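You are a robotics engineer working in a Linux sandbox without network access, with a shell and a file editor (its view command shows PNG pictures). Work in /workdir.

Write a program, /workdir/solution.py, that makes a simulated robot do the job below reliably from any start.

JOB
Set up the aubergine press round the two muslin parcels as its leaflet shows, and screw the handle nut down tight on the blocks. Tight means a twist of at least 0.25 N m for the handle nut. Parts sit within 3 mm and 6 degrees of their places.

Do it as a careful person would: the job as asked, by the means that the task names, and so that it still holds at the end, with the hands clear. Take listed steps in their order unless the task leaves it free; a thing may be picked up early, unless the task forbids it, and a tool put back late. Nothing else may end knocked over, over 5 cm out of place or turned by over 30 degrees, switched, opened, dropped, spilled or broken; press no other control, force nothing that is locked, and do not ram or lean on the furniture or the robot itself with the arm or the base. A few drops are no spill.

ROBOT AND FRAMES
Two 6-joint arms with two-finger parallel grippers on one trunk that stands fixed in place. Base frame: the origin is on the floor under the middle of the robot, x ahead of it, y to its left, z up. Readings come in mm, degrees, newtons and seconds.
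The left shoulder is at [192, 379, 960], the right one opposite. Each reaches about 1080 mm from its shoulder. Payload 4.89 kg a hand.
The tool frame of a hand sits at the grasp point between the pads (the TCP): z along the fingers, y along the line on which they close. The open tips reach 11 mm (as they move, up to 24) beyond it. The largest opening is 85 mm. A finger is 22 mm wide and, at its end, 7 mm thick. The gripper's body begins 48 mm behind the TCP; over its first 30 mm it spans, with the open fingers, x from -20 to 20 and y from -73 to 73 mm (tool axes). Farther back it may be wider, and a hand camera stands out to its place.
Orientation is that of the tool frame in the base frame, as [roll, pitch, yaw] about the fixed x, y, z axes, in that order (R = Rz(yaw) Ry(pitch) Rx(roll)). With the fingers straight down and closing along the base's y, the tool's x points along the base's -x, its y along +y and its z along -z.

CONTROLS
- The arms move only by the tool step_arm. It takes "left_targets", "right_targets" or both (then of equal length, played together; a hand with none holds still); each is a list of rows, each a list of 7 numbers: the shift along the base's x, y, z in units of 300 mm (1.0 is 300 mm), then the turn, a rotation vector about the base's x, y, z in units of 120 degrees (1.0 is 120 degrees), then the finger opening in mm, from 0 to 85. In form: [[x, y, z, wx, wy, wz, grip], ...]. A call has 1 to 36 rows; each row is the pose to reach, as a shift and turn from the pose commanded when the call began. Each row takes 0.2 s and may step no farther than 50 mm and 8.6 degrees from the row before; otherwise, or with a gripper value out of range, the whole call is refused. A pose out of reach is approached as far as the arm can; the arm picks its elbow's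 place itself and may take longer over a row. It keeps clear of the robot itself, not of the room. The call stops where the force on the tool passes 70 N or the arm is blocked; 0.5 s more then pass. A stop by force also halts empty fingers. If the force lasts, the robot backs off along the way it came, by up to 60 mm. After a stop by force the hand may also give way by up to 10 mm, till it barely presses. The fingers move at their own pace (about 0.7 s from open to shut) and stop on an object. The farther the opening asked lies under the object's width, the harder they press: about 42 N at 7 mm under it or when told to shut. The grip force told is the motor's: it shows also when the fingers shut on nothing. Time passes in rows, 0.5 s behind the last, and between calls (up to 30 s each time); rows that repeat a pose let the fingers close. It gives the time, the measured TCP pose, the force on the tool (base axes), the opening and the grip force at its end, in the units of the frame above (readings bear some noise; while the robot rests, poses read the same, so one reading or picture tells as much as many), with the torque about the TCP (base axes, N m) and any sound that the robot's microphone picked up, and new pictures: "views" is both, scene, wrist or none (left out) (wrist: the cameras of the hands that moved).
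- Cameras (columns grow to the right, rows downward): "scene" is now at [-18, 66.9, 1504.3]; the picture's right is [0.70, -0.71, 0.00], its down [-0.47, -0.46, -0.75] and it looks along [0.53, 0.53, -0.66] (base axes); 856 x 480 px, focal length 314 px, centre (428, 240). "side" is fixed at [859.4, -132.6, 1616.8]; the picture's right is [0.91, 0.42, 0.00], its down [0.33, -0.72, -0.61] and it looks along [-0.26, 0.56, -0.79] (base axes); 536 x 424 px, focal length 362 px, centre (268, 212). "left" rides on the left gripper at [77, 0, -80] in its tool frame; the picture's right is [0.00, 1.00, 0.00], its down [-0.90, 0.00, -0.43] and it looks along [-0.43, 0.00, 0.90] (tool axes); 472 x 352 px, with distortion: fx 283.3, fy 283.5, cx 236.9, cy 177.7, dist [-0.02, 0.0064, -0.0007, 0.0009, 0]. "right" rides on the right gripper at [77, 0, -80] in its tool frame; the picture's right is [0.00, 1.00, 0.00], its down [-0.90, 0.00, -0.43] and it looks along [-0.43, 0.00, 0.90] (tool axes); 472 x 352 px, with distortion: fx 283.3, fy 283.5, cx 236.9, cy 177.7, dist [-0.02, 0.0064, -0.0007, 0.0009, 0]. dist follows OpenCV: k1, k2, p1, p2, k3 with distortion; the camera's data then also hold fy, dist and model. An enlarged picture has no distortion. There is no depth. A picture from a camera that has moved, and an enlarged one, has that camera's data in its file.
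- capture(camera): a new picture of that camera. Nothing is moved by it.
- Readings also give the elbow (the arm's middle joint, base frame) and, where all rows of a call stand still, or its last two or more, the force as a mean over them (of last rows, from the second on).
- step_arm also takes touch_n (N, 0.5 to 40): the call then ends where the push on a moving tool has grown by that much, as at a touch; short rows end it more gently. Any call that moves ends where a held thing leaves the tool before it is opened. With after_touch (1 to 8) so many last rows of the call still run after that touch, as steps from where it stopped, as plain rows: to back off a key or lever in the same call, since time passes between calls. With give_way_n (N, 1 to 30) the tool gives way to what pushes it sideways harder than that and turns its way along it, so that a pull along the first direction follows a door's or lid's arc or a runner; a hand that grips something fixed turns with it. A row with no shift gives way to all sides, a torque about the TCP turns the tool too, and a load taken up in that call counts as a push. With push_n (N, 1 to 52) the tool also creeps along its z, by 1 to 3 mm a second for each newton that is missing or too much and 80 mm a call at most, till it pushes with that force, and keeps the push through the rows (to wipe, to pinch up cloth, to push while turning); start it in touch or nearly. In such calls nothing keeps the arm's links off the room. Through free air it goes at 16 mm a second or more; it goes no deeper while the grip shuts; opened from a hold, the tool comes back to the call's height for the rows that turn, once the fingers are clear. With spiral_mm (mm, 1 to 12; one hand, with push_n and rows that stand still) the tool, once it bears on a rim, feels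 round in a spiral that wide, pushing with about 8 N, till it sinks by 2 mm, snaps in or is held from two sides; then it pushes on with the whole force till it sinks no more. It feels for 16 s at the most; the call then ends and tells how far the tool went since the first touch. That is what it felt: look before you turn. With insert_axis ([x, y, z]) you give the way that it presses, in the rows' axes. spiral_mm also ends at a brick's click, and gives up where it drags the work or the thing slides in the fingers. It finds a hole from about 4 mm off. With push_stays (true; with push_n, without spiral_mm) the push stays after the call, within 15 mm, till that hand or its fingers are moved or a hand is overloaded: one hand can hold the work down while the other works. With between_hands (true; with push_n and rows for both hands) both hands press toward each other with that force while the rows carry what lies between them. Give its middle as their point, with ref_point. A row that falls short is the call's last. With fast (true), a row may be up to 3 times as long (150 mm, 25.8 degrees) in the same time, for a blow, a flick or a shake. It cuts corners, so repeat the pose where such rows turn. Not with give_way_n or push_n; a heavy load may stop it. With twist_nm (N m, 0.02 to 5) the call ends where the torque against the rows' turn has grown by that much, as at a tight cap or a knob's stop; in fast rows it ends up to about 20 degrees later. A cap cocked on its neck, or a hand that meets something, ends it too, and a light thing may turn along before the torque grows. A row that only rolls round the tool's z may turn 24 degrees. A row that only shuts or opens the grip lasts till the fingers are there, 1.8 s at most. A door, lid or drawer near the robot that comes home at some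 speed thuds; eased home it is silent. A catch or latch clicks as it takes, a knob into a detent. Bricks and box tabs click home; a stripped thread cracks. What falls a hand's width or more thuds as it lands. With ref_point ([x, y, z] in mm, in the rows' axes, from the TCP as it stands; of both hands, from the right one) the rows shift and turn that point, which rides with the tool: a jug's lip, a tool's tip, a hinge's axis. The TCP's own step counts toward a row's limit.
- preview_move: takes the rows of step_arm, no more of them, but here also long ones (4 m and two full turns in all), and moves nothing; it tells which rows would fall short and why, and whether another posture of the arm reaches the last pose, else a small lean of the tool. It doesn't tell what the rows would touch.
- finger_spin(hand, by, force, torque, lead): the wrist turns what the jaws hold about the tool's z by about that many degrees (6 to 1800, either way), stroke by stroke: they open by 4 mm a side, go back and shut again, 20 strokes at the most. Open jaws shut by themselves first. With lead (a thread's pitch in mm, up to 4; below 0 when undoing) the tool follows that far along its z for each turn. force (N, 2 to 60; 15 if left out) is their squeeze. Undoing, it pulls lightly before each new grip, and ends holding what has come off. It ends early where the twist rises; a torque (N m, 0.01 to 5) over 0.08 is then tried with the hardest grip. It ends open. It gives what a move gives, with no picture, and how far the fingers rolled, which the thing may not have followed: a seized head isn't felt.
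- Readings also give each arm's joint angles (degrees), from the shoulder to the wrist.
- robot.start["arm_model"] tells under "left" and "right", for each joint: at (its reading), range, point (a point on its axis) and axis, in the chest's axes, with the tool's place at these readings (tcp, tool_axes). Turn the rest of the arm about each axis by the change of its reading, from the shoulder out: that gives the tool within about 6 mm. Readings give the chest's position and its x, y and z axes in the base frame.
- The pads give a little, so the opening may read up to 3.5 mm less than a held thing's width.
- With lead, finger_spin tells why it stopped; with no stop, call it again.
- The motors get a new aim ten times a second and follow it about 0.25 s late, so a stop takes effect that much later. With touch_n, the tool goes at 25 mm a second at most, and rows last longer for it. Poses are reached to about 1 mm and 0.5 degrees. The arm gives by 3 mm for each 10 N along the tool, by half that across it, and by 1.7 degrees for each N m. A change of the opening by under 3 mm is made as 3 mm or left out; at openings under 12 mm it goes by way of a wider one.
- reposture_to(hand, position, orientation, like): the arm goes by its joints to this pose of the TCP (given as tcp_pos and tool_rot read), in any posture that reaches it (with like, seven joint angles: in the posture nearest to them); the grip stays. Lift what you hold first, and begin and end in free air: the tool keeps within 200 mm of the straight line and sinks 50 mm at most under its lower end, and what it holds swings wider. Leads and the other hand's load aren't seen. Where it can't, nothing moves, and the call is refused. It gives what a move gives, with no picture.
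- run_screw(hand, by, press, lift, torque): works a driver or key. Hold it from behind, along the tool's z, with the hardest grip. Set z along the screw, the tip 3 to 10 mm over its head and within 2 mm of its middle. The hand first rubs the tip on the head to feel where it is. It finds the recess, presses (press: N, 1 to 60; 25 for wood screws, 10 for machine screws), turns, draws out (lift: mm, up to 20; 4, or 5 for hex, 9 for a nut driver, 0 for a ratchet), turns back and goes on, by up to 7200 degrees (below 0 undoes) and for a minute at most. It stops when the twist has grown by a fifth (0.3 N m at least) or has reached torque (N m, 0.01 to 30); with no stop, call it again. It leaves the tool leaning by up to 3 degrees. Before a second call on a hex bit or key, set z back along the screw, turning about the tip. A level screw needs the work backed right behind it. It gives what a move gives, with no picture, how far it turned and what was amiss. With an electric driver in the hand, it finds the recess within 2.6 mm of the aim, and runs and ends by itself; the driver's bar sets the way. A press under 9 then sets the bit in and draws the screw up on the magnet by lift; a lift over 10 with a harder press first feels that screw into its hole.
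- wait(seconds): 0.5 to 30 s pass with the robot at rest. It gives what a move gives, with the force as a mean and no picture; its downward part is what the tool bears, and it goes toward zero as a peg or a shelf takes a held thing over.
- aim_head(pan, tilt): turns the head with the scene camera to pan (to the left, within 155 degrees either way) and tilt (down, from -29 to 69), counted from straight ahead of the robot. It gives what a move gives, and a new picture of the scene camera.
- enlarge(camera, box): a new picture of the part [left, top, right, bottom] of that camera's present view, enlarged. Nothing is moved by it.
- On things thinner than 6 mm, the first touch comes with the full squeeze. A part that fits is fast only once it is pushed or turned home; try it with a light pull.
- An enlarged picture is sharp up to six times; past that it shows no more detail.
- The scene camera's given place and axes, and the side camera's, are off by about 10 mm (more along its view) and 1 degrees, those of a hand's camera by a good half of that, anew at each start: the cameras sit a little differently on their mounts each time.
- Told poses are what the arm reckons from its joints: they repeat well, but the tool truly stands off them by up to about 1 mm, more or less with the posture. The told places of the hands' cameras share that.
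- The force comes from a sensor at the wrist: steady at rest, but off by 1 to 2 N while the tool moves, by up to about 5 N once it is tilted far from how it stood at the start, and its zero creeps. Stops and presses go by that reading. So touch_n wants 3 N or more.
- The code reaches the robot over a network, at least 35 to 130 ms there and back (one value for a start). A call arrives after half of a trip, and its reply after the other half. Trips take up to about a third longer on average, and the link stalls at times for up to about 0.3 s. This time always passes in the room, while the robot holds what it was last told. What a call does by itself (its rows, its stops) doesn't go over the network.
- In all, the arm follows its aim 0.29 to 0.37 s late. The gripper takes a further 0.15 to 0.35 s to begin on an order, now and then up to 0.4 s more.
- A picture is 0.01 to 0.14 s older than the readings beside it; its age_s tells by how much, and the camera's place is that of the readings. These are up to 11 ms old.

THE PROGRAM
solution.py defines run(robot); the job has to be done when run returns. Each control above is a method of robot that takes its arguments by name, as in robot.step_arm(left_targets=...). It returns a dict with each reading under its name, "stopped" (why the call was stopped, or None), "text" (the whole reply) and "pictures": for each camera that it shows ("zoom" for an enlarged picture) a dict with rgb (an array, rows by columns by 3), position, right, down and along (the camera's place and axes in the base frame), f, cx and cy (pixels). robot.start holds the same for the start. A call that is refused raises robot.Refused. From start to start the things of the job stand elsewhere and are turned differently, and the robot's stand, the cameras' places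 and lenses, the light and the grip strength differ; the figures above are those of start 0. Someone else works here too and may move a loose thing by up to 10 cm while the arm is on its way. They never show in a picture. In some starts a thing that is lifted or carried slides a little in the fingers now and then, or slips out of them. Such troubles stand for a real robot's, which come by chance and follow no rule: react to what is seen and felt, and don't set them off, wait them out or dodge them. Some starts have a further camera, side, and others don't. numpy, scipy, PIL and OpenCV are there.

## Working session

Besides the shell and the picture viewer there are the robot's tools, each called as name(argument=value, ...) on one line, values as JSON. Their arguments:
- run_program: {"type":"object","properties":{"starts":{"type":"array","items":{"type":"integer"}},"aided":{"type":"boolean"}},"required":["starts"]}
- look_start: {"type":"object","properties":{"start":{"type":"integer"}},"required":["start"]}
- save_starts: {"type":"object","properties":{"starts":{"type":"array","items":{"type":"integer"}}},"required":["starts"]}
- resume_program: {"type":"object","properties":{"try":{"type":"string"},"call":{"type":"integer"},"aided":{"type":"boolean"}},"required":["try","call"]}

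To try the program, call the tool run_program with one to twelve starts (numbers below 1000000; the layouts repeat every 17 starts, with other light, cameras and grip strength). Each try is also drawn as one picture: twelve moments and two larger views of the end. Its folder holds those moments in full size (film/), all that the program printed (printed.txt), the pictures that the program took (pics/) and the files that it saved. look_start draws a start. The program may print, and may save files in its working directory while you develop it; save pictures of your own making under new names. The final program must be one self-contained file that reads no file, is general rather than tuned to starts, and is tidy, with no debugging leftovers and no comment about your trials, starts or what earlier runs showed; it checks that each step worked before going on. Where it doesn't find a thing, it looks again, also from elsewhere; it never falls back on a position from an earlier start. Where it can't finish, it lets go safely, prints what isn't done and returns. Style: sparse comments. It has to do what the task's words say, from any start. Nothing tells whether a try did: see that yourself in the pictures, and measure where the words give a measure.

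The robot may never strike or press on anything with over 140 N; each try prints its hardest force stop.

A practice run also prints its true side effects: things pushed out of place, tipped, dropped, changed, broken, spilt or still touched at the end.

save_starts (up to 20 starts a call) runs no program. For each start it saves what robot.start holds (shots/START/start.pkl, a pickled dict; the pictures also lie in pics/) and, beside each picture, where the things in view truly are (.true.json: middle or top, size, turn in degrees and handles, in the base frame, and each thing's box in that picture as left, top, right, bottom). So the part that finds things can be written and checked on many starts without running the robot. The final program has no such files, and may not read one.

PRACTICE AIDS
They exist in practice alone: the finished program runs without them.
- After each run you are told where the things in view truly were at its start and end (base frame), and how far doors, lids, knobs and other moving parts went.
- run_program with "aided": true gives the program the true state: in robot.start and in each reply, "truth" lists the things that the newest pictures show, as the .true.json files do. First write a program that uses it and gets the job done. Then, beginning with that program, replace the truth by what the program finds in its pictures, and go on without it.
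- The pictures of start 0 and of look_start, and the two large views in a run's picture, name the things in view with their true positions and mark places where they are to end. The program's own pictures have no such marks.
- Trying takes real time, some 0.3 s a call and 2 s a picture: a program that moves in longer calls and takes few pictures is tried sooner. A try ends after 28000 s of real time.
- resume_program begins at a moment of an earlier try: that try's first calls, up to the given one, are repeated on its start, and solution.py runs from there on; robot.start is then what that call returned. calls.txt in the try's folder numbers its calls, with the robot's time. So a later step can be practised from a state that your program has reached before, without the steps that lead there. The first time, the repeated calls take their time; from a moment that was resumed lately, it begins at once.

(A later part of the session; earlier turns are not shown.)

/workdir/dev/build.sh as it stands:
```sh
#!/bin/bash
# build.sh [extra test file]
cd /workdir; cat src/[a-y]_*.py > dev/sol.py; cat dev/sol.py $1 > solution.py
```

run_program(starts=[82,83,84,85,86,87,88,89,90,91,92,93])

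```text
start 82: the program ran to its end; ended at 858 s after 411 calls; force stops 0; side effects: none; picture: runs/058_start82/film.png
truly, at the start (base frame, mm): red press pan middle [763.0, -62.0, 813.0], turned -8.0 degrees; basket stave middle [834.0, 303.0, 795.0], turned -88.0 degrees; basket stave middle [989.0, 216.0, 790.0], turned -129.0 degrees; basket stave middle [802.0, 115.0, 795.0], turned 45.0 degrees; basket stave middle [744.0, 103.0, 795.0], turned 151.0 degrees; basket stave middle [989.0, 270.0, 790.0], turned 176.0 degrees; basket stave middle [907.0, 246.0, 795.0], turned -88.0 degrees; basket stave middle [883.0, 106.0, 795.0], turned -71.0 degrees; basket stave middle [938.0, 132.0, 795.0], turned 73.0 degrees; steel hoop middle [725.0, 208.0, 754.0], turned -88.0 degrees; muslin parcel middle [902.0, -282.0, 771.0], turned -87.0 degrees; half board middle [832.0, -285.0, 758.0], turned -87.0 degrees; pressing block middle [668.0, -318.0, 757.0], turned 175.0 degrees; muslin parcel middle [908.0, -408.0, 771.0], turned -75.0 degrees; half board middle [838.0, -401.0, 758.0], turned -87.0 degrees; pressing block middle [731.0, -322.0, 757.0], turned 148.0 degrees
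truly, at the end (base frame, mm): red press pan middle [763.0, -62.0, 813.0], turned -8.0 degrees; basket stave middle [720.0, -86.0, 802.0], turned -53.0 degrees; basket stave middle [796.0, -97.0, 802.0], turned -143.0 degrees; basket stave middle [711.0, -46.0, 802.0], turned -98.0 degrees; basket stave middle [772.0, 0.0, 802.0], turned 172.0 degrees; basket stave middle [756.0, -107.0, 802.0], turned 172.0 degrees; basket stave middle [731.0, -11.0, 802.0], turned 37.0 degrees; basket stave middle [807.0, -21.0, 802.0], turned -53.0 degrees; basket stave middle [817.0, -62.0, 802.0], turned 82.0 degrees; steel hoop middle [764.0, -53.0, 845.0], turned -50.0 degrees; muslin parcel middle [760.0, -80.0, 792.0], turned 171.0 degrees; half board middle [767.0, -27.0, 831.0], turned -8.0 degrees; pressing block middle [780.0, -57.0, 852.0], turned 172.0 degrees; muslin parcel middle [768.0, -29.0, 792.0], turned -8.0 degrees; half board middle [760.0, -79.0, 831.0], turned 172.0 degrees; pressing block middle [746.0, -51.0, 852.0], turned 172.0 degrees
The press is set up and its nut is tight.

start 83: the program ran to its end; ended at 2256 s after 972 calls; force stops 0; side effects: none; picture: runs/058_start83/film.png
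truly, at the start (base frame, mm): red press pan middle [859.0, -28.0, 813.0], turned -179.0 degrees; basket stave middle [841.0, 323.0, 795.0], turned -88.0 degrees; basket stave middle [885.0, 263.0, 795.0], turned -88.0 degrees; basket stave middle [944.0, 192.0, 795.0], turned -76.0 degrees; basket stave middle [877.0, 157.0, 795.0], turned 114.0 degrees; basket stave middle [879.0, 208.0, 795.0], turned -83.0 degrees; basket stave middle [987.0, 271.0, 790.0], turned -90.0 degrees; basket stave middle [915.0, 205.0, 795.0], turned -88.0 degrees; basket stave middle [766.0, 127.0, 795.0], turned -64.0 degrees; steel hoop middle [728.0, 254.0, 754.0], turned 106.0 degrees; muslin parcel middle [882.0, -242.0, 771.0], turned -89.0 degrees; half board middle [813.0, -242.0, 758.0], turned -89.0 degrees; pressing block middle [711.0, -209.0, 757.0], turned -89.0 degrees; muslin parcel middle [883.0, -358.0, 771.0], turned -89.0 degrees; half board middle [814.0, -358.0, 758.0], turned -89.0 degrees; pressing block middle [712.0, -261.0, 757.0], turned -89.0 degrees
truly, at the end (base frame, mm): red press pan middle [829.0, -55.0, 813.0], turned -177.0 degrees; basket stave middle [793.0, -104.0, 802.0], turned 138.0 degrees; basket stave middle [775.0, -67.0, 802.0], turned 93.0 degrees; basket stave middle [789.0, -28.0, 802.0], turned 48.0 degrees; basket stave middle [832.0, -118.0, 802.0], turned -177.0 degrees; basket stave middle [883.0, -60.0, 802.0], turned -86.0 degrees; basket stave middle [864.0, -24.0, 802.0], turned 139.0 degrees; basket stave middle [826.0, -10.0, 802.0], turned -177.0 degrees; basket stave middle [869.0, -100.0, 802.0], turned -132.0 degrees; steel hoop middle [829.0, -64.0, 845.0], turned -146.0 degrees; muslin parcel middle [828.0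, -38.0, 792.0], turned 2.0 degrees; half board middle [831.0, -91.0, 831.0], turned -177.0 degrees; pressing block middle [847.0, -64.0, 852.0], turned -179.0 degrees; muslin parcel middle [834.0, -89.0, 792.0], turned -176.0 degrees; half board middle [829.0, -38.0, 831.0], turned 3.0 degrees; pressing block middle [813.0, -66.0, 852.0], turned 3.0 degrees
Not done: a parcel seems to sit off its place.

start 84: the program ran to its end; ended at 2225 s after 648 calls; force stops 1, the hardest at 70 N; side effects: none; picture: runs/058_start84/film.png
truly, at the start (base frame, mm): red press pan middle [737.0, -79.0, 813.0], turned -91.0 degrees; basket stave middle [872.0, 250.0, 795.0], turned 95.0 degrees; basket stave middle [779.0, 78.0, 795.0], turned -23.0 degrees; basket stave middle [739.0, 284.0, 795.0], turned 116.0 degrees; basket stave middle [681.0, 77.0, 795.0], turned 147.0 degrees; basket stave middle [984.0, 253.0, 790.0], turned -90.0 degrees; basket stave middle [863.0, 180.0, 795.0], turned -37.0 degrees; basket stave middle [796.0, 282.0, 795.0], turned -138.0 degrees; basket stave middle [864.0, 106.0, 795.0], turned 95.0 degrees; steel hoop middle [699.0, 177.0, 754.0], turned -1.0 degrees; muslin parcel middle [895.0, -286.0, 771.0], turned -91.0 degrees; half board middle [826.0, -285.0, 758.0], turned -91.0 degrees; pressing block middle [725.0, -250.0, 757.0], turned -91.0 degrees; muslin parcel middle [894.0, -402.0, 771.0], turned -91.0 degrees; half board middle [825.0, -401.0, 758.0], turned -91.0 degrees; pressing block middle [724.0, -302.0, 757.0], turned -91.0 degrees
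truly, at the end (base frame, mm): red press pan middle [737.0, -79.0, 813.0], turned -91.0 degrees; basket stave middle [706.0, -117.0, 802.0], turned -46.0 degrees; basket stave middle [783.0, -118.0, 802.0], turned 44.0 degrees; basket stave middle [708.0, -40.0, 802.0], turned -136.0 degrees; basket stave middle [799.0, -80.0, 802.0], turned -91.0 degrees; basket stave middle [745.0, -133.0, 802.0], turned 179.0 degrees; basket stave middle [691.0, -78.0, 802.0], turned -91.0 degrees; basket stave middle [746.0, -25.0, 802.0], turned 180.0 degrees; basket stave middle [783.0, -41.0, 802.0], turned 134.0 degrees; steel hoop middle [746.0, -80.0, 846.0], turned 176.0 degrees; muslin parcel middle [719.0, -78.0, 792.0], turned 89.0 degrees; half board middle [771.0, -80.0, 831.0], turned -91.0 degrees; pressing block middle [724.0, -254.0, 757.0], turned -94.0 degrees; muslin parcel middle [770.0, -79.0, 792.0], turned -91.0 degrees; half board middle [755.0, -175.0, 752.0], turned 11.0 degrees; pressing block middle [724.0, -303.0, 757.0], turned -91.0 degrees
Not done: 1 x half board not set; 2 x block not set; 1 x handle nut not set; the nut isn't tight.

start 85: the program ran to its end; ended at 1067 s after 455 calls; force stops 0; side effects: none; picture: runs/058_start85/film.png
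truly, at the start (base frame, mm): red press pan middle [696.0, 439.0, 813.0], turned -39.0 degrees; basket stave middle [398.0, 667.0, 795.0], turned 91.0 degrees; basket stave middle [563.0, 682.0, 795.0], turned 152.0 degrees; basket stave middle [547.0, 644.0, 795.0], turned -41.0 degrees; basket stave middle [541.0, 496.0, 795.0], turned -124.0 degrees; basket stave middle [573.0, 823.0, 790.0], turned -137.0 degrees; basket stave middle [504.0, 728.0, 795.0], turned 27.0 degrees; basket stave middle [626.0, 773.0, 790.0], turned -141.0 degrees; basket stave middle [638.0, 657.0, 795.0], turned -41.0 degrees; steel hoop middle [477.0, 570.0, 754.0], turned -125.0 degrees; muslin parcel middle [907.0, 367.0, 771.0], turned -43.0 degrees; half board middle [860.0, 316.0, 758.0], turned -43.0 degrees; pressing block middle [741.0, 234.0, 757.0], turned 141.0 degrees; muslin parcel middle [992.0, 288.0, 771.0], turned -43.0 degrees; half board middle [944.0, 237.0, 758.0], turned -43.0 degrees; pressing block middle [804.0, 230.0, 757.0], turned -43.0 degrees
truly, at the end (base frame, mm): red press pan middle [696.0, 439.0, 813.0], turned -39.0 degrees; basket stave middle [696.0, 499.0, 802.0], turned 6.0 degrees; basket stave middle [735.0, 487.0, 802.0], turned 141.0 degrees; basket stave middle [743.0, 411.0, 802.0], turned -129.0 degrees; basket stave middle [755.0, 450.0, 802.0], turned -85.0 degrees; basket stave middle [707.0, 392.0, 802.0], turned -174.0 degrees; basket stave middle [667.0, 404.0, 802.0], turned -40.0 degrees; basket stave middle [648.0, 441.0, 802.0], turned 96.0 degrees; basket stave middle [660.0, 480.0, 802.0], turned -129.0 degrees; steel hoop middle [703.0, 446.0, 845.0], turned -119.0 degrees; muslin parcel middle [686.0, 426.0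, 792.0], turned 139.0 degrees; half board middle [685.0, 425.0, 831.0], turned 141.0 degrees; pressing block middle [689.0, 458.0, 852.0], turned 141.0 degrees; muslin parcel middle [717.0, 466.0, 792.0], turned -39.0 degrees; half board middle [718.0, 466.0, 831.0], turned -39.0 degrees; pressing block middle [714.0, 434.0, 852.0], turned -40.0 degrees
The press is set up and its nut is tight.

start 86: the program ran to its end; ended at 989 s after 436 calls; force stops 0; side effects: none; picture: runs/058_start86/film.png
truly, at the start (base frame, mm): red press pan middle [761.0, -116.0, 813.0], turned -88.0 degrees; basket stave middle [796.0, 260.0, 795.0], turned -51.0 degrees; basket stave middle [832.0, 177.0, 795.0], turned -91.0 degrees; basket stave middle [729.0, 259.0, 795.0], turned 60.0 degrees; basket stave middle [735.0, 33.0, 795.0], turned -36.0 degrees; basket stave middle [871.0, 174.0, 795.0], turned -175.0 degrees; basket stave middle [984.0, 184.0, 790.0], turned -88.0 degrees; basket stave middle [862.0, 227.0, 795.0], turned -106.0 degrees; basket stave middle [871.0, 27.0, 795.0], turned -12.0 degrees; steel hoop middle [718.0, 149.0, 754.0], turned -91.0 degrees; muslin parcel middle [879.0, -318.0, 771.0], turned -89.0 degrees; half board middle [810.0, -319.0, 758.0], turned -89.0 degrees; pressing block middle [708.0, -287.0, 757.0], turned -89.0 degrees; muslin parcel middle [881.0, -433.0, 771.0], turned -89.0 degrees; half board middle [812.0, -435.0, 758.0], turned -89.0 degrees; pressing block middle [709.0, -339.0, 757.0], turned -89.0 degrees
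truly, at the end (base frame, mm): red press pan middle [761.0, -116.0, 813.0], turned -88.0 degrees; basket stave middle [768.0, -62.0, 802.0], turned 2.0 degrees; basket stave middle [716.0, -117.0, 802.0], turned 92.0 degrees; basket stave middle [824.0, -114.0, 802.0], turned 92.0 degrees; basket stave middle [808.0, -153.0, 802.0], turned 47.0 degrees; basket stave middle [807.0, -77.0, 802.0], turned 137.0 degrees; basket stave middle [732.0, -155.0, 802.0], turned 137.0 degrees; basket stave middle [730.0, -79.0, 802.0], turned 47.0 degrees; basket stave middle [771.0, -170.0, 802.0], turned 2.0 degrees; steel hoop middle [770.0, -116.0, 845.0], turned -104.0 degrees; muslin parcel middle [795.0, -115.0, 792.0], turned -88.0 degrees; half board middle [797.0, -115.0, 831.0], turned -88.0 degrees; pressing block middle [770.0, -133.0, 852.0], turned 91.0 degrees; muslin parcel middle [745.0, -115.0, 792.0], turned 96.0 degrees; half board middle [743.0, -116.0, 831.0], turned 91.0 degrees; pressing block middle [770.0, -98.0, 852.0], turned 92.0 degrees
The press is set up and its nut is tight.

start 87: the program ran to its end; ended at 952 s after 444 calls; force stops 0; side effects: none; picture: runs/058_start87/film.png
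truly, at the start (base frame, mm): red press pan middle [774.0, -49.0, 813.0], turned -96.0 degrees; basket stave middle [815.0, 297.0, 795.0], turned -175.0 degrees; basket stave middle [693.0, 297.0, 795.0], turned 165.0 degrees; basket stave middle [850.0, 170.0, 795.0], turned -90.0 degrees; basket stave middle [755.0, 298.0, 795.0], turned -71.0 degrees; basket stave middle [889.0, 117.0, 795.0], turned -37.0 degrees; basket stave middle [893.0, 211.0, 795.0], turned -59.0 degrees; basket stave middle [954.0, 230.0, 795.0], turned -88.0 degrees; basket stave middle [763.0, 95.0, 795.0], turned 48.0 degrees; steel hoop middle [737.0, 200.0, 754.0], turned -90.0 degrees; muslin parcel middle [906.0, -265.0, 771.0], turned -95.0 degrees; half board middle [700.0, -329.0, 758.0], turned -18.0 degrees; pressing block middle [673.0, -229.0, 757.0], turned 3.0 degrees; muslin parcel middle [895.0, -380.0, 771.0], turned -95.0 degrees; half board middle [798.0, -372.0, 758.0], turned -73.0 degrees; pressing block middle [740.0, -254.0, 757.0], turned 95.0 degrees
truly, at the end (base frame, mm): red press pan middle [774.0, -49.0, 813.0], turned -96.0 degrees; basket stave middle [741.0, -84.0, 802.0], turned 129.0 degrees; basket stave middle [788.0, 3.0, 802.0], turned 174.0 degrees; basket stave middle [729.0, -45.0, 802.0], turned 84.0 degrees; basket stave middle [749.0, -8.0, 802.0], turned 39.0 degrees; basket stave middle [824.0, -16.0, 802.0], turned 129.0 degrees; basket stave middle [777.0, -104.0, 802.0], turned -6.0 degrees; basket stave middle [836.0, -55.0, 802.0], turned -95.0 degrees; basket stave middle [817.0, -92.0, 802.0], turned 39.0 degrees; steel hoop middle [782.0, -50.0, 845.0], turned -126.0 degrees; muslin parcel middle [809.0, -53.0, 792.0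], turned -95.0 degrees; half board middle [757.0, -48.0, 831.0], turned 84.0 degrees; pressing block middle [785.0, -34.0, 852.0], turned 84.0 degrees; muslin parcel middle [757.0, -48.0, 792.0], turned 84.0 degrees; half board middle [809.0, -54.0, 831.0], turned -97.0 degrees; pressing block middle [781.0, -68.0, 852.0], turned 84.0 degrees
The press is set up and its nut is tight.

start 88: the program ran to its end; ended at 884 s after 401 calls; force stops 0; side effects: none; picture: runs/058_start88/film.png
truly, at the start (base frame, mm): red press pan middle [798.0, -111.0, 813.0], turned -91.0 degrees; basket stave middle [850.0, 240.0, 795.0], turned -90.0 degrees; basket stave middle [885.0, 60.0, 795.0], turned 114.0 degrees; basket stave middle [792.0, 38.0, 795.0], turned 34.0 degrees; basket stave middle [850.0, 60.0, 795.0], turned -90.0 degrees; basket stave middle [880.0, 126.0, 795.0], turned 107.0 degrees; basket stave middle [983.0, 217.0, 790.0], turned -104.0 degrees; basket stave middle [920.0, 120.0, 795.0], turned -90.0 degrees; basket stave middle [893.0, 193.0, 795.0], turned -114.0 degrees; steel hoop middle [737.0, 150.0, 754.0], turned -90.0 degrees; muslin parcel middle [881.0, -313.0, 771.0], turned -93.0 degrees; half board middle [790.0, -346.0, 758.0], turned -7.0 degrees; pressing block middle [778.0, -256.0, 757.0], turned -101.0 degrees; muslin parcel middle [875.0, -429.0, 771.0], turned -93.0 degrees; half board middle [817.0, -429.0, 758.0], turned 82.0 degrees; pressing block middle [677.0, -328.0, 757.0], turned 131.0 degrees
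truly, at the end (base frame, mm): red press pan middle [798.0, -111.0, 813.0], turned -91.0 degrees; basket stave middle [808.0, -58.0, 802.0], turned -1.0 degrees; basket stave middle [753.0, -110.0, 802.0], turned 89.0 degrees; basket stave middle [845.0, -150.0, 802.0], turned 44.0 degrees; basket stave middle [768.0, -149.0, 802.0], turned -45.0 degrees; basket stave middle [845.0, -74.0, 802.0], turned 134.0 degrees; basket stave middle [770.0, -73.0, 802.0], turned -136.0 degrees; basket stave middle [807.0, -165.0, 802.0], turned -1.0 degrees; basket stave middle [861.0, -112.0, 802.0], turned 89.0 degrees; steel hoop middle [807.0, -111.0, 845.0], turned -91.0 degrees; muslin parcel middle [782.0, -112.0, 792.0], turned 88.0 degrees; half board middle [834.0, -112.0, 831.0], turned -91.0 degrees; pressing block middle [808.0, -94.0, 852.0], turned -91.0 degrees; muslin parcel middle [833.0, -112.0, 792.0], turned -91.0 degrees; half board middle [781.0, -111.0, 831.0], turned 89.0 degrees; pressing block middle [808.0, -129.0, 852.0], turned 89.0 degrees
The press is set up and its nut is tight.

start 89: the program ran to its end; ended at 889 s after 424 calls; force stops 0; side effects: none; picture: runs/058_start89/film.png
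truly, at the start (base frame, mm): red press pan middle [828.0, 48.0, 813.0], turned -83.0 degrees; basket stave middle [890.0, 306.0, 795.0], turned 104.0 degrees; basket stave middle [890.0, 348.0, 795.0], turned -165.0 degrees; basket stave middle [850.0, 270.0, 795.0], turned -90.0 degrees; basket stave middle [799.0, 200.0, 795.0], turned -4.0 degrees; basket stave middle [901.0, 403.0, 795.0], turned 92.0 degrees; basket stave middle [948.0, 393.0, 795.0], turned 101.0 degrees; basket stave middle [682.0, 188.0, 795.0], turned 7.0 degrees; basket stave middle [890.0, 232.0, 795.0], turned 163.0 degrees; steel hoop middle [737.0, 300.0, 754.0], turned -90.0 degrees; muslin parcel middle [912.0, -168.0, 771.0], turned 83.0 degrees; half board middle [842.0, -191.0, 758.0], turned -91.0 degrees; pressing block middle [742.0, -155.0, 757.0], turned -91.0 degrees; muslin parcel middle [930.0, -305.0, 771.0], turned -79.0 degrees; half board middle [839.0, -307.0, 758.0], turned -91.0 degrees; pressing block middle [750.0, -198.0, 757.0], turned 104.0 degrees
truly, at the end (base frame, mm): red press pan middle [828.0, 48.0, 813.0], turned -83.0 degrees; basket stave middle [830.0, 102.0, 802.0], turned -173.0 degrees; basket stave middle [783.0, 41.0, 802.0], turned 97.0 degrees; basket stave middle [843.0, -5.0, 802.0], turned -173.0 degrees; basket stave middle [794.0, 81.0, 802.0], turned 52.0 degrees; basket stave middle [869.0, 91.0, 802.0], turned -38.0 degrees; basket stave middle [890.0, 56.0, 802.0], turned 97.0 degrees; basket stave middle [879.0, 15.0, 802.0], turned 52.0 degrees; basket stave middle [803.0, 6.0, 802.0], turned 142.0 degrees; steel hoop middle [836.0, 49.0, 845.0], turned -142.0 degrees; muslin parcel middle [811.0, 45.0, 792.0], turned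 98.0 degrees; half board middle [862.0, 52.0, 831.0], turned -83.0 degrees; pressing block middle [833.0, 66.0, 852.0], turned -84.0 degrees; muslin parcel middle [862.0, 53.0, 792.0], turned -82.0 degrees; half board middle [810.0, 47.0, 831.0], turned 96.0 degrees; pressing block middle [839.0, 33.0, 852.0], turned 96.0 degrees
The press is set up and its nut is tight.

start 90: the program ran to its end; ended at 1007 s after 503 calls; force stops 0; side effects: none; picture: runs/058_start90/film.png
truly, at the start (base frame, mm): red press pan middle [818.0, 27.0, 813.0], turned -82.0 degrees; basket stave middle [875.0, 322.0, 795.0], turned -41.0 degrees; basket stave middle [883.0, 204.0, 795.0], turned 75.0 degrees; basket stave middle [846.0, 261.0, 795.0], turned -91.0 degrees; basket stave middle [845.0, 201.0, 795.0], turned -91.0 degrees; basket stave middle [789.0, 364.0, 795.0], turned 7.0 degrees; basket stave middle [808.0, 404.0, 795.0], turned -12.0 degrees; basket stave middle [875.0, 268.0, 795.0], turned 77.0 degrees; basket stave middle [915.0, 201.0, 795.0], turned -91.0 degrees; steel hoop middle [727.0, 250.0, 754.0], turned -63.0 degrees; muslin parcel middle [894.0, -186.0, 771.0], turned -92.0 degrees; half board middle [811.0, -177.0, 758.0], turned 91.0 degrees; pressing block middle [725.0, -145.0, 757.0], turned -92.0 degrees; muslin parcel middle [890.0, -302.0, 771.0], turned -92.0 degrees; half board middle [821.0, -299.0, 758.0], turned -92.0 degrees; pressing block middle [723.0, -197.0, 757.0], turned -92.0 degrees
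truly, at the end (base frame, mm): red press pan middle [726.0, 7.0, 813.0], turned -85.0 degrees; basket stave middle [740.0, -46.0, 802.0], turned 5.0 degrees; basket stave middle [730.0, 61.0, 802.0], turned -175.0 degrees; basket stave middle [700.0, -33.0, 802.0], turned -40.0 degrees; basket stave middle [770.0, 49.0, 802.0], turned -40.0 degrees; basket stave middle [776.0, -27.0, 802.0], turned 50.0 degrees; basket stave middle [789.0, 13.0, 802.0], turned -85.0 degrees; basket stave middle [681.0, 3.0, 802.0], turned -85.0 degrees; basket stave middle [694.0, 43.0, 802.0], turned -130.0 degrees; steel hoop middle [734.0, 8.0, 845.0], turned 158.0 degrees; muslin parcel middle [760.0, 10.0, 792.0], turned -85.0 degrees; half board middle [708.0, 6.0, 831.0], turned 95.0 degrees; pressing block middle [734.0, 25.0, 852.0], turned -85.0 degrees; muslin parcel middle [709.0, 6.0, 792.0], turned 95.0 degrees; half board middle [761.0, 10.0, 831.0], turned -86.0 degrees; pressing block middle [736.0, -10.0, 852.0], turned 93.0 degrees
The press is set up and its nut is tight.

start 91: the program ran to its end; ended at 884 s after 410 calls; force stops 0; side effects: none; picture: runs/058_start91/film.png
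truly, at the start (base frame, mm): red press pan middle [820.0, -15.0, 813.0], turned -90.0 degrees; basket stave middle [987.0, 253.0, 790.0], turned 150.0 degrees; basket stave middle [880.0, 184.0, 795.0], turned -134.0 degrees; basket stave middle [808.0, 146.0, 795.0], turned 161.0 degrees; basket stave middle [890.0, 271.0, 795.0], turned -67.0 degrees; basket stave middle [915.0, 342.0, 795.0], turned -90.0 degrees; basket stave middle [989.0, 357.0, 790.0], turned 111.0 degrees; basket stave middle [823.0, 239.0, 795.0], turned -89.0 degrees; basket stave middle [733.0, 142.0, 795.0], turned -51.0 degrees; steel hoop middle [732.0, 251.0, 754.0], turned -90.0 degrees; muslin parcel middle [888.0, -221.0, 771.0], turned -94.0 degrees; half board middle [819.0, -216.0, 758.0], turned -94.0 degrees; pressing block middle [720.0, -175.0, 757.0], turned -94.0 degrees; muslin parcel middle [894.0, -345.0, 771.0], turned -122.0 degrees; half board middle [812.0, -320.0, 758.0], turned 82.0 degrees; pressing block middle [716.0, -226.0, 757.0], turned -94.0 degrees
truly, at the end (base frame, mm): red press pan middle [820.0, -15.0, 813.0], turned -90.0 degrees; basket stave middle [828.0, -69.0, 802.0], turned 180.0 degrees; basket stave middle [790.0, -53.0, 802.0], turned 135.0 degrees; basket stave middle [790.0, 22.0, 802.0], turned -135.0 degrees; basket stave middle [775.0, -15.0, 802.0], turned -90.0 degrees; basket stave middle [866.0, 23.0, 802.0], turned -46.0 degrees; basket stave middle [883.0, -15.0, 802.0], turned 90.0 degrees; basket stave middle [828.0, 38.0, 802.0], turned 180.0 degrees; basket stave middle [866.0, -53.0, 802.0], turned -135.0 degrees; steel hoop middle [828.0, -15.0, 845.0], turned -180.0 degrees; muslin parcel middle [803.0, -16.0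, 792.0], turned 90.0 degrees; half board middle [855.0, -15.0, 831.0], turned -90.0 degrees; pressing block middle [830.0, 3.0, 852.0], turned -91.0 degrees; half board middle [802.0, -15.0, 831.0], turned 89.0 degrees; pressing block middle [829.0, -33.0, 852.0], turned -89.0 degrees; handle nut middle [829.0, -15.0, 882.0], turned -103.0 degrees
Not done: 1 x block not set.

start 92: the program ran to its end; ended at 1000 s after 458 calls; force stops 0; side effects: none; picture: runs/058_start92/film.png
truly, at the start (base frame, mm): red press pan middle [829.0, -71.0, 813.0], turned -102.0 degrees; basket stave middle [885.0, 270.0, 795.0], turned 174.0 degrees; basket stave middle [883.0, 239.0, 795.0], turned -176.0 degrees; basket stave middle [887.0, 122.0, 795.0], turned 116.0 degrees; basket stave middle [724.0, 81.0, 795.0], turned -172.0 degrees; basket stave middle [951.0, 102.0, 795.0], turned -93.0 degrees; basket stave middle [1029.0, 231.0, 746.0], turned 58.0 degrees; basket stave middle [848.0, 76.0, 795.0], turned 176.0 degrees; basket stave middle [880.0, 177.0, 795.0], turned -113.0 degrees; steel hoop middle [762.0, 229.0, 754.0], turned -111.0 degrees; muslin parcel middle [885.0, -273.0, 771.0], turned -82.0 degrees; half board middle [826.0, -284.0, 758.0], turned -92.0 degrees; pressing block middle [733.0, -224.0, 757.0], turned -91.0 degrees; muslin parcel middle [892.0, -402.0, 771.0], turned -92.0 degrees; half board middle [823.0, -400.0, 758.0], turned -92.0 degrees; pressing block middle [744.0, -337.0, 757.0], turned 58.0 degrees
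truly, at the end (base frame, mm): red press pan middle [829.0, -71.0, 813.0], turned -102.0 degrees; basket stave middle [792.0, -102.0, 802.0], turned 122.0 degrees; basket stave middle [786.0, -61.0, 802.0], turned 77.0 degrees; basket stave middle [849.0, -20.0, 802.0], turned 167.0 degrees; basket stave middle [826.0, -125.0, 802.0], turned 167.0 degrees; basket stave middle [809.0, -27.0, 802.0], turned -148.0 degrees; basket stave middle [867.0, -118.0, 802.0], turned -147.0 degrees; basket stave middle [891.0, -85.0, 802.0], turned -103.0 degrees; basket stave middle [883.0, -43.0, 802.0], turned 122.0 degrees; steel hoop middle [838.0, -73.0, 845.0], turned 177.0 degrees; muslin parcel middle [863.0, -79.0, 792.0], turned -102.0 degrees; half board middle [865.0, -78.0, 831.0], turned -103.0 degrees; pressing block middle [842.0, -57.0, 852.0], turned 79.0 degrees; muslin parcel middle [813.0, -67.0, 792.0], turned 78.0 degrees; half board middle [812.0, -67.0, 831.0], turned 78.0 degrees; pressing block middle [835.0, -89.0, 852.0], turned 78.0 degrees
The press is set up and its nut is tight.

start 93: the program ran to its end; ended at 919 s after 419 calls; force stops 0; side effects: none; picture: runs/058_start93/film.png
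truly, at the start (base frame, mm): red press pan middle [779.0, -113.0, 813.0], turned 92.0 degrees; basket stave middle [988.0, 227.0, 790.0], turned 74.0 degrees; basket stave middle [850.0, 180.0, 795.0], turned -90.0 degrees; basket stave middle [882.0, 240.0, 795.0], turned -54.0 degrees; basket stave middle [762.0, 245.0, 795.0], turned -131.0 degrees; basket stave middle [717.0, 243.0, 795.0], turned 180.0 degrees; basket stave middle [942.0, 247.0, 795.0], turned -97.0 degrees; basket stave middle [881.0, 137.0, 795.0], turned -153.0 degrees; basket stave middle [920.0, 60.0, 795.0], turned -90.0 degrees; steel hoop middle [720.0, 110.0, 754.0], turned -16.0 degrees; muslin parcel middle [890.0, -331.0, 771.0], turned -87.0 degrees; half board middle [826.0, -306.0, 758.0], turned -69.0 degrees; pressing block middle [718.0, -305.0, 757.0], turned -87.0 degrees; muslin parcel middle [896.0, -447.0, 771.0], turned -87.0 degrees; half board middle [826.0, -450.0, 758.0], turned -87.0 degrees; pressing block middle [703.0, -389.0, 757.0], turned -86.0 degrees
truly, at the end (base frame, mm): red press pan middle [779.0, -113.0, 813.0], turned 92.0 degrees; basket stave middle [825.0, -111.0, 802.0], turned 92.0 degrees; basket stave middle [769.0, -59.0, 802.0], turned 2.0 degrees; basket stave middle [731.0, -77.0, 802.0], turned 46.0 degrees; basket stave middle [733.0, -152.0, 802.0], turned 137.0 degrees; basket stave middle [716.0, -115.0, 802.0], turned 92.0 degrees; basket stave middle [807.0, -74.0, 802.0], turned 136.0 degrees; basket stave middle [810.0, -150.0, 802.0], turned -132.0 degrees; basket stave middle [772.0, -167.0, 802.0], turned 2.0 degrees; steel hoop middle [771.0, -113.0, 845.0], turned -179.0 degrees; muslin parcel middle [745.0, -114.0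, 792.0], turned 92.0 degrees; half board middle [744.0, -114.0, 831.0], turned 91.0 degrees; pressing block middle [771.0, -129.0, 852.0], turned 92.0 degrees; muslin parcel middle [796.0, -112.0, 792.0], turned -88.0 degrees; half board middle [797.0, -112.0, 831.0], turned -89.0 degrees; pressing block middle [771.0, -95.0, 852.0], turned -89.0 degrees
The press is set up and its nut is tight.
```

```bash
cd /workdir/runs; ls 058_start84 058_start84/pics | head -20; ls 058_start84/pics | wc -l; cat 058_start84/printed.txt; grep -v "step_arm$\|enlarge$" 058_start84/calls.txt | tr '\n' ';' | cut -c1-2500
```

```text
058_start84:
calls.txt
film
film.png
pics
printed.txt
solution.py

058_start84/pics:
000_left.json
000_left.png
000_right.json
000_right.png
000_scene.json
000_scene.png
000_side.json
000_side.png
004_zoom.json
004_zoom.png
006_zoom.json
540
Not done: 1 x half board not set; 2 x block not set; 1 x handle nut not set; the nut isn't tight.
31 80.5 s capture;33 84.8 s capture;35 87.5 s capture;38 95.1 s capture;40 100.2 s capture;42 102.2 s capture;237 534.3 s wait;239 537.2 s wait;242 541.9 s capture;244 546.1 s capture;246 550.1 s capture;269 651.2 s wait;271 654.0 s wait;275 659.8 s capture;277 664.5 s capture;279 667.1 s capture;293 734.0 s capture;295 738.3 s capture;297 740.9 s capture;305 761.7 s capture;307 766.0 s capture;309 768.6 s capture;321 829.3 s capture;323 833.6 s capture;325 836.2 s capture;349 957.0 s capture;351 961.3 s capture;353 963.9 s capture;378 1089.3 s capture;380 1093.5 s capture;382 1097.6 s capture;407 1221.1 s capture;409 1225.3 s capture;411 1228.0 s capture;435 1349.4 s capture;437 1353.6 s capture;439 1356.2 s capture;463 1474.8 s capture;465 1479.0 s capture;467 1481.7 s capture;492 1606.8 s capture;494 1611.0 s capture;496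 1615.1 s capture;514 1701.7 s wait;516 1704.5 s wait;520 1710.1 s capture;522 1714.4 s capture;524 1717.0 s capture;532 1763.9 s capture;534 1768.2 s capture;536 1770.8 s capture;544 1818.5 s capture;546 1822.7 s capture;548 1825.4 s capture;556 1872.8 s capture;558 1877.2 s capture;560 1879.5 s capture;580 1962.8 s capture;582 1967.5 s capture;584 1969.5 s capture;604 2054.4 s capture;606 2059.1 s capture;608 2061.7 s capture;621 2128.9 s capture;623 2133.6 s capture;625 2136.2 s capture;644 2216.9 s wait;646 2219.7 s wait;
```

View /workdir/runs/058_start84/film.png

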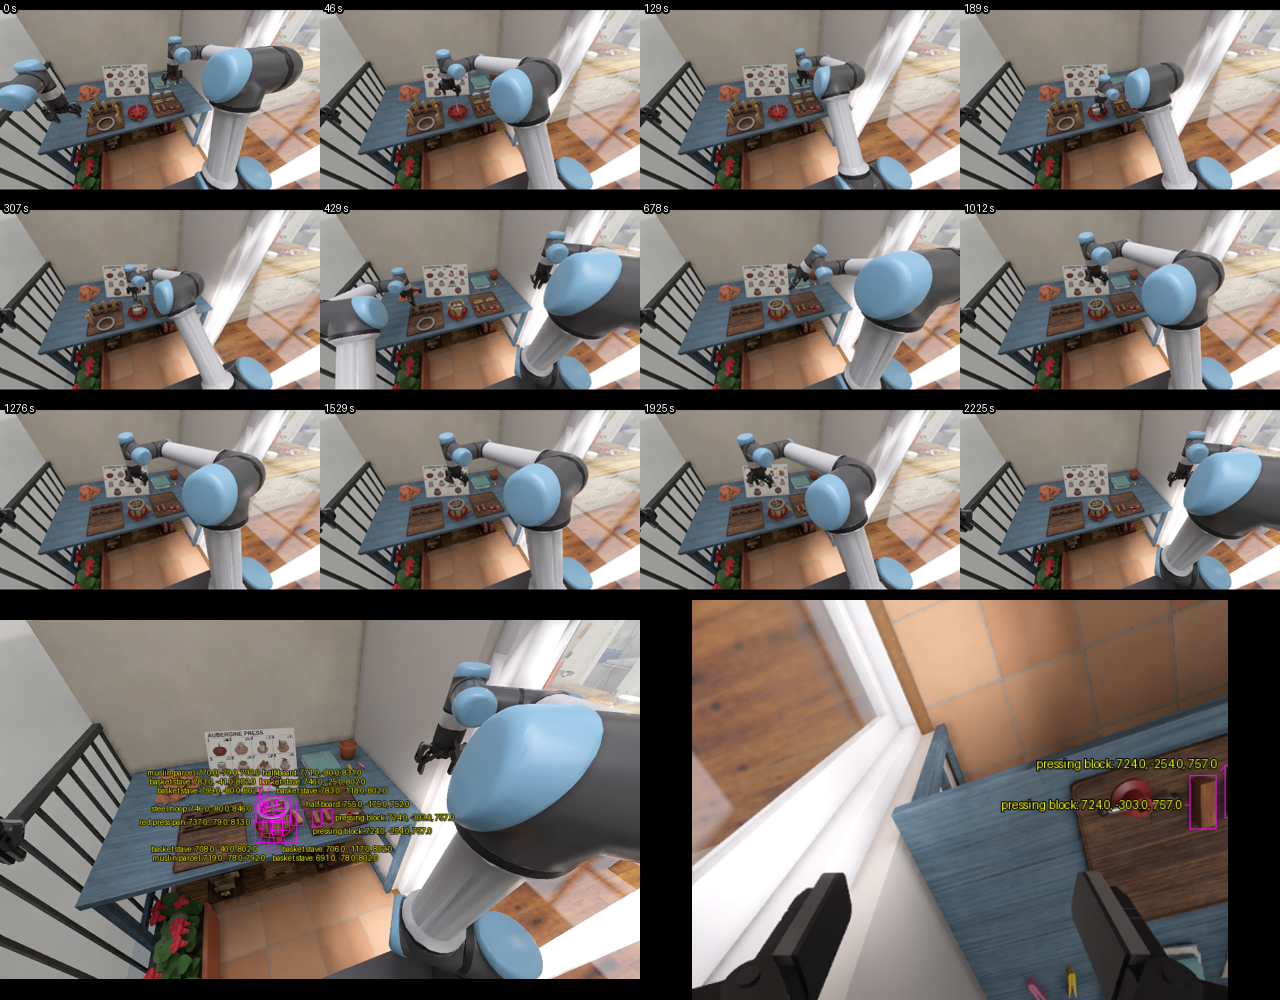

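```bash
cd /workdir/dev; cat mp.py; python3 mp.py 058_start84 228 320; sed -n '225,272p' ../runs/058_start84/calls.txt | tr '\n' ';'
```

```text
import sys,glob,os
from PIL import Image,ImageDraw
r,a,b=sys.argv[1],int(sys.argv[2]),int(sys.argv[3]); st=int(sys.argv[4]) if len(sys.argv)>4 else 1
F=sorted((int(os.path.basename(f).split('_')[0]),f) for f in glob.glob(f'/workdir/runs/{r}/pics/*.png'))
F=[x for x in F if a<=x[0]<=b][::st][:30]
W,H,n=260,194,6
im=Image.new('RGB',(W*n,H*((len(F)+n-1)//n)))
for i,(k,f) in enumerate(F):
    t=Image.open(f).convert('RGB').resize((W,H)); ImageDraw.Draw(t).text((3,3),os.path.basename(f)[:-4],fill=(255,255,0)); im.paste(t,(i%n*W,i//n*H))
im.save('/workdir/m0.png')
225 513.2 s enlarge;226 515.2 s step_arm;227 517.0 s step_arm;228 517.0 s enlarge;229 521.9 s step_arm;230 522.0 s enlarge;231 525.0 s step_arm;232 525.1 s enlarge;233 526.9 s step_arm;234 528.6 s step_arm;235 528.7 s enlarge;236 533.3 s step_arm;237 534.3 s wait;238 536.1 s step_arm;239 537.2 s wait;240 538.7 s step_arm;241 541.8 s step_arm;242 541.9 s capture;243 546.0 s step_arm;244 546.1 s capture;245 550.1 s step_arm;246 550.1 s capture;247 554.4 s step_arm;248 554.5 s enlarge;249 559.1 s step_arm;250 559.2 s enlarge;251 563.2 s step_arm;252 563.2 s enlarge;253 580.5 s step_arm;254 580.6 s enlarge;255 585.2 s step_arm;256 585.2 s enlarge;257 589.2 s step_arm;258 589.3 s enlarge;259 601.2 s step_arm;260 601.3 s enlarge;261 605.9 s step_arm;262 605.9 s enlarge;263 608.5 s step_arm;264 608.6 s enlarge;265 641.9 s step_arm;266 646.2 s step_arm;267 648.4 s step_arm;268 650.1 s step_arm;269 651.2 s wait;270 652.9 s step_arm;271 654.0 s wait;272 655.8 s step_arm;
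```

View /workdir/m0.png

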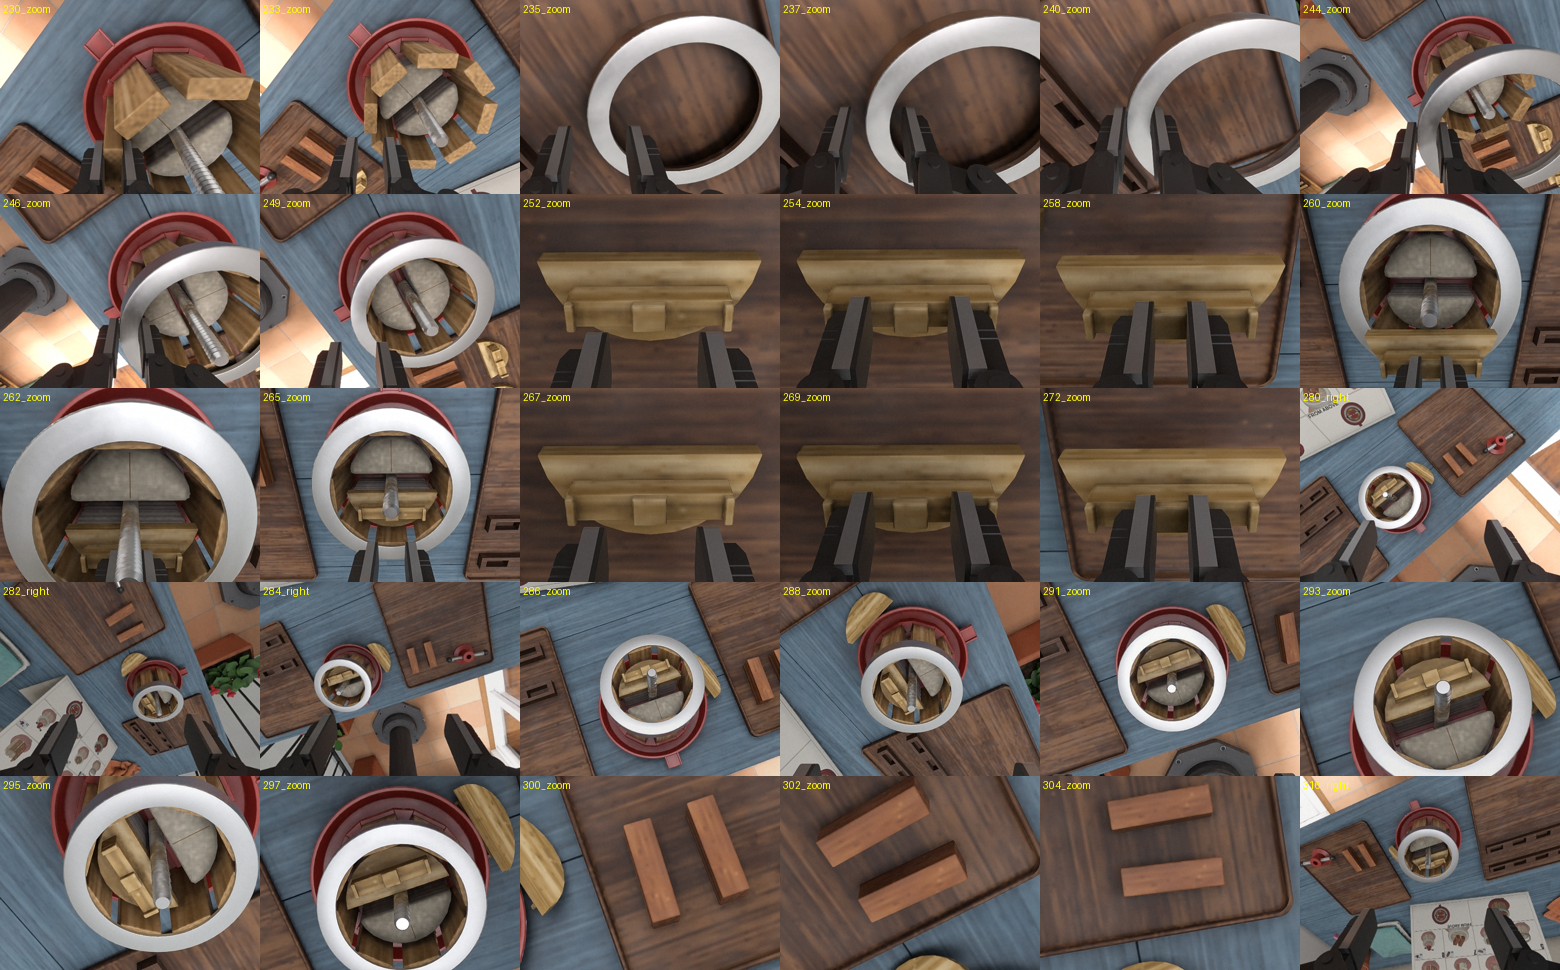

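```bash
cd /workdir/dev; ls -t | head -40 | tr '\n' ' '; echo; cat ../runs/058_start84/pics/004_zoom.json; head -5 ../runs/047_start78/log.txt | cut -c1-160; python3 mp.py 058_start84 304 460 3
```

```text
final_058.py src_058 final_sol.py kn2.py sol.py kn.npy kn.py t_all.py hook_c.py p57.py rv.py src_056 u5.py e21.py u3.py e20.py u2.py u1.py mo.py src_051 hook_drop.py p26.py hp.py p25.py m2.txt m1.txt rt4.py rt3.py rt0.pkl rt1.pkl p24.py rt2.py rt.py ck.py rec.py p23.py src_048 drops3.pkl drops4.pkl mj5.py 
{"position": [792.0, -131.7, 999.5], "right": [-0.8644, -0.5026, 0.0008], "down": [-0.4707, 0.8101, 0.3495], "along": [-0.1763, 0.3018, -0.9369], "f": 351.8, "cx": 238.1, "cy": 201.6, "age_s": 0.025} 272  626s === ck 11
 278  638s tray [ 0.69 -0.43 -0.15] 0.94
 278  638s find_pan pan(831.0,-107.1,812.5|88.2 lean 0.0) 0.79
 284  651s pan [-0.26 -0.13  0.26] 0.71
 284  651s review 11 4
```

View /workdir/m0.png

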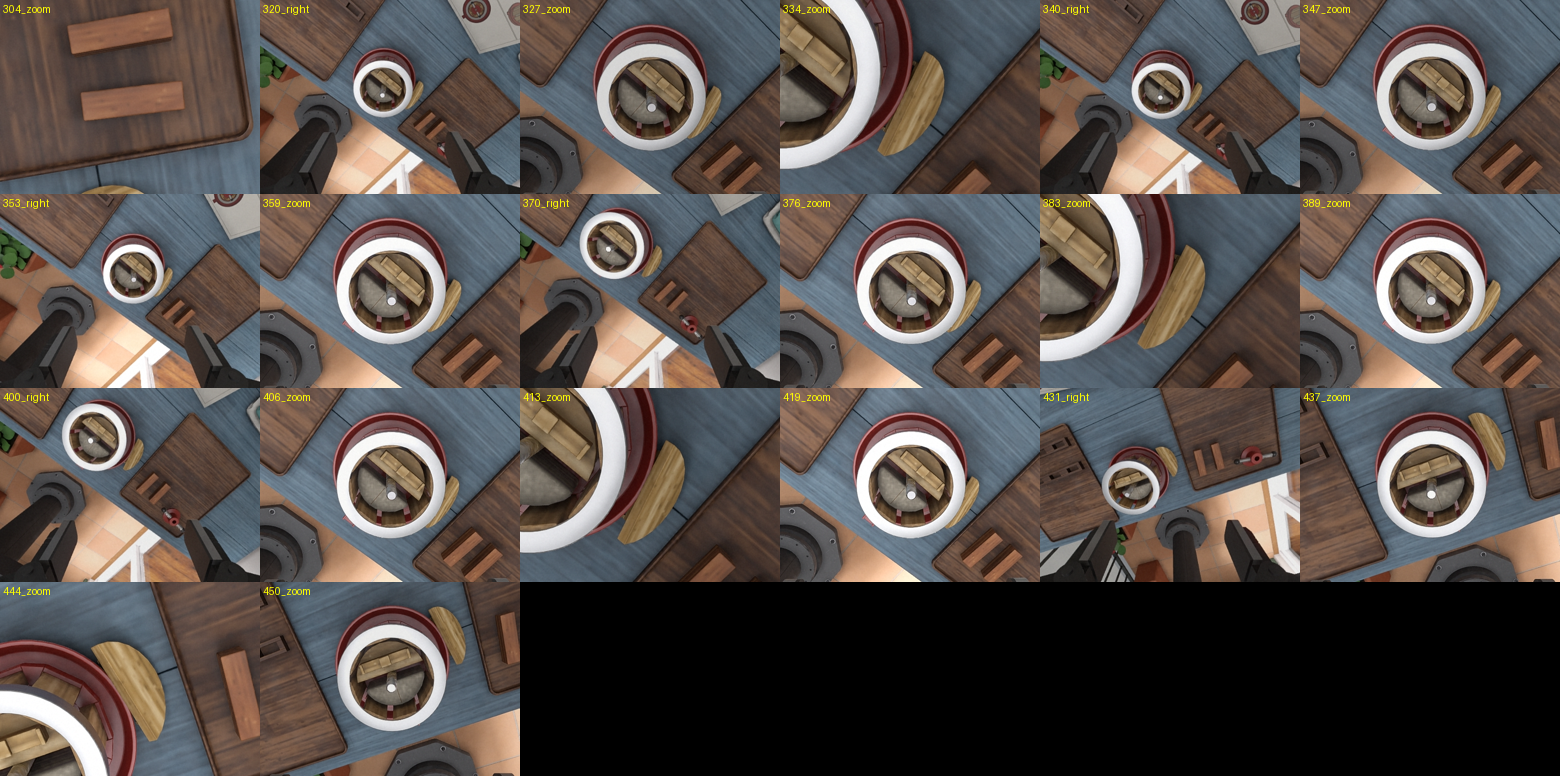

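```bash
cd /workdir/dev; echo "STOP=1; CAP=900" > hook_s.py; cat rec.py hook_s.py > t_all.py; ./build.sh dev/t_all.py; grep -v "step_arm$\|enlarge$" ../runs/058_start83/calls.txt | grep wait | tr '\n' ';' | cut -c1-1500; python3 mp.py 058_start83 40 260 3
```

```text
93 236.0 s wait;95 238.7 s wait;151 461.2 s wait;153 464.2 s wait;158 476.2 s wait;160 479.1 s wait;204 617.9 s wait;206 620.7 s wait;220 648.7 s wait;222 651.6 s wait;238 687.0 s wait;240 689.5 s wait;255 719.0 s wait;257 721.5 s wait;272 752.9 s wait;280 772.4 s wait;290 791.1 s wait;298 809.9 s wait;309 832.4 s wait;311 835.2 s wait;326 866.6 s wait;334 887.1 s wait;343 900.8 s wait;350 916.3 s wait;360 936.3 s wait;362 939.2 s wait;376 964.3 s wait;378 967.2 s wait;392 991.3 s wait;394 994.1 s wait;410 1030.5 s wait;412 1033.4 s wait;427 1068.3 s wait;434 1085.4 s wait;444 1105.2 s wait;446 1108.1 s wait;451 1119.0 s wait;453 1122.1 s wait;475 1185.8 s wait;483 1204.4 s wait;493 1222.6 s wait;500 1237.5 s wait;510 1256.1 s wait;517 1269.7 s wait;527 1287.3 s wait;529 1290.0 s wait;554 1375.0 s wait;557 1379.4 s wait;601 1492.7 s wait;603 1495.1 s wait;627 1547.6 s wait;630 1551.8 s wait;967 2246.1 s wait;969 2248.7 s wait;
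```

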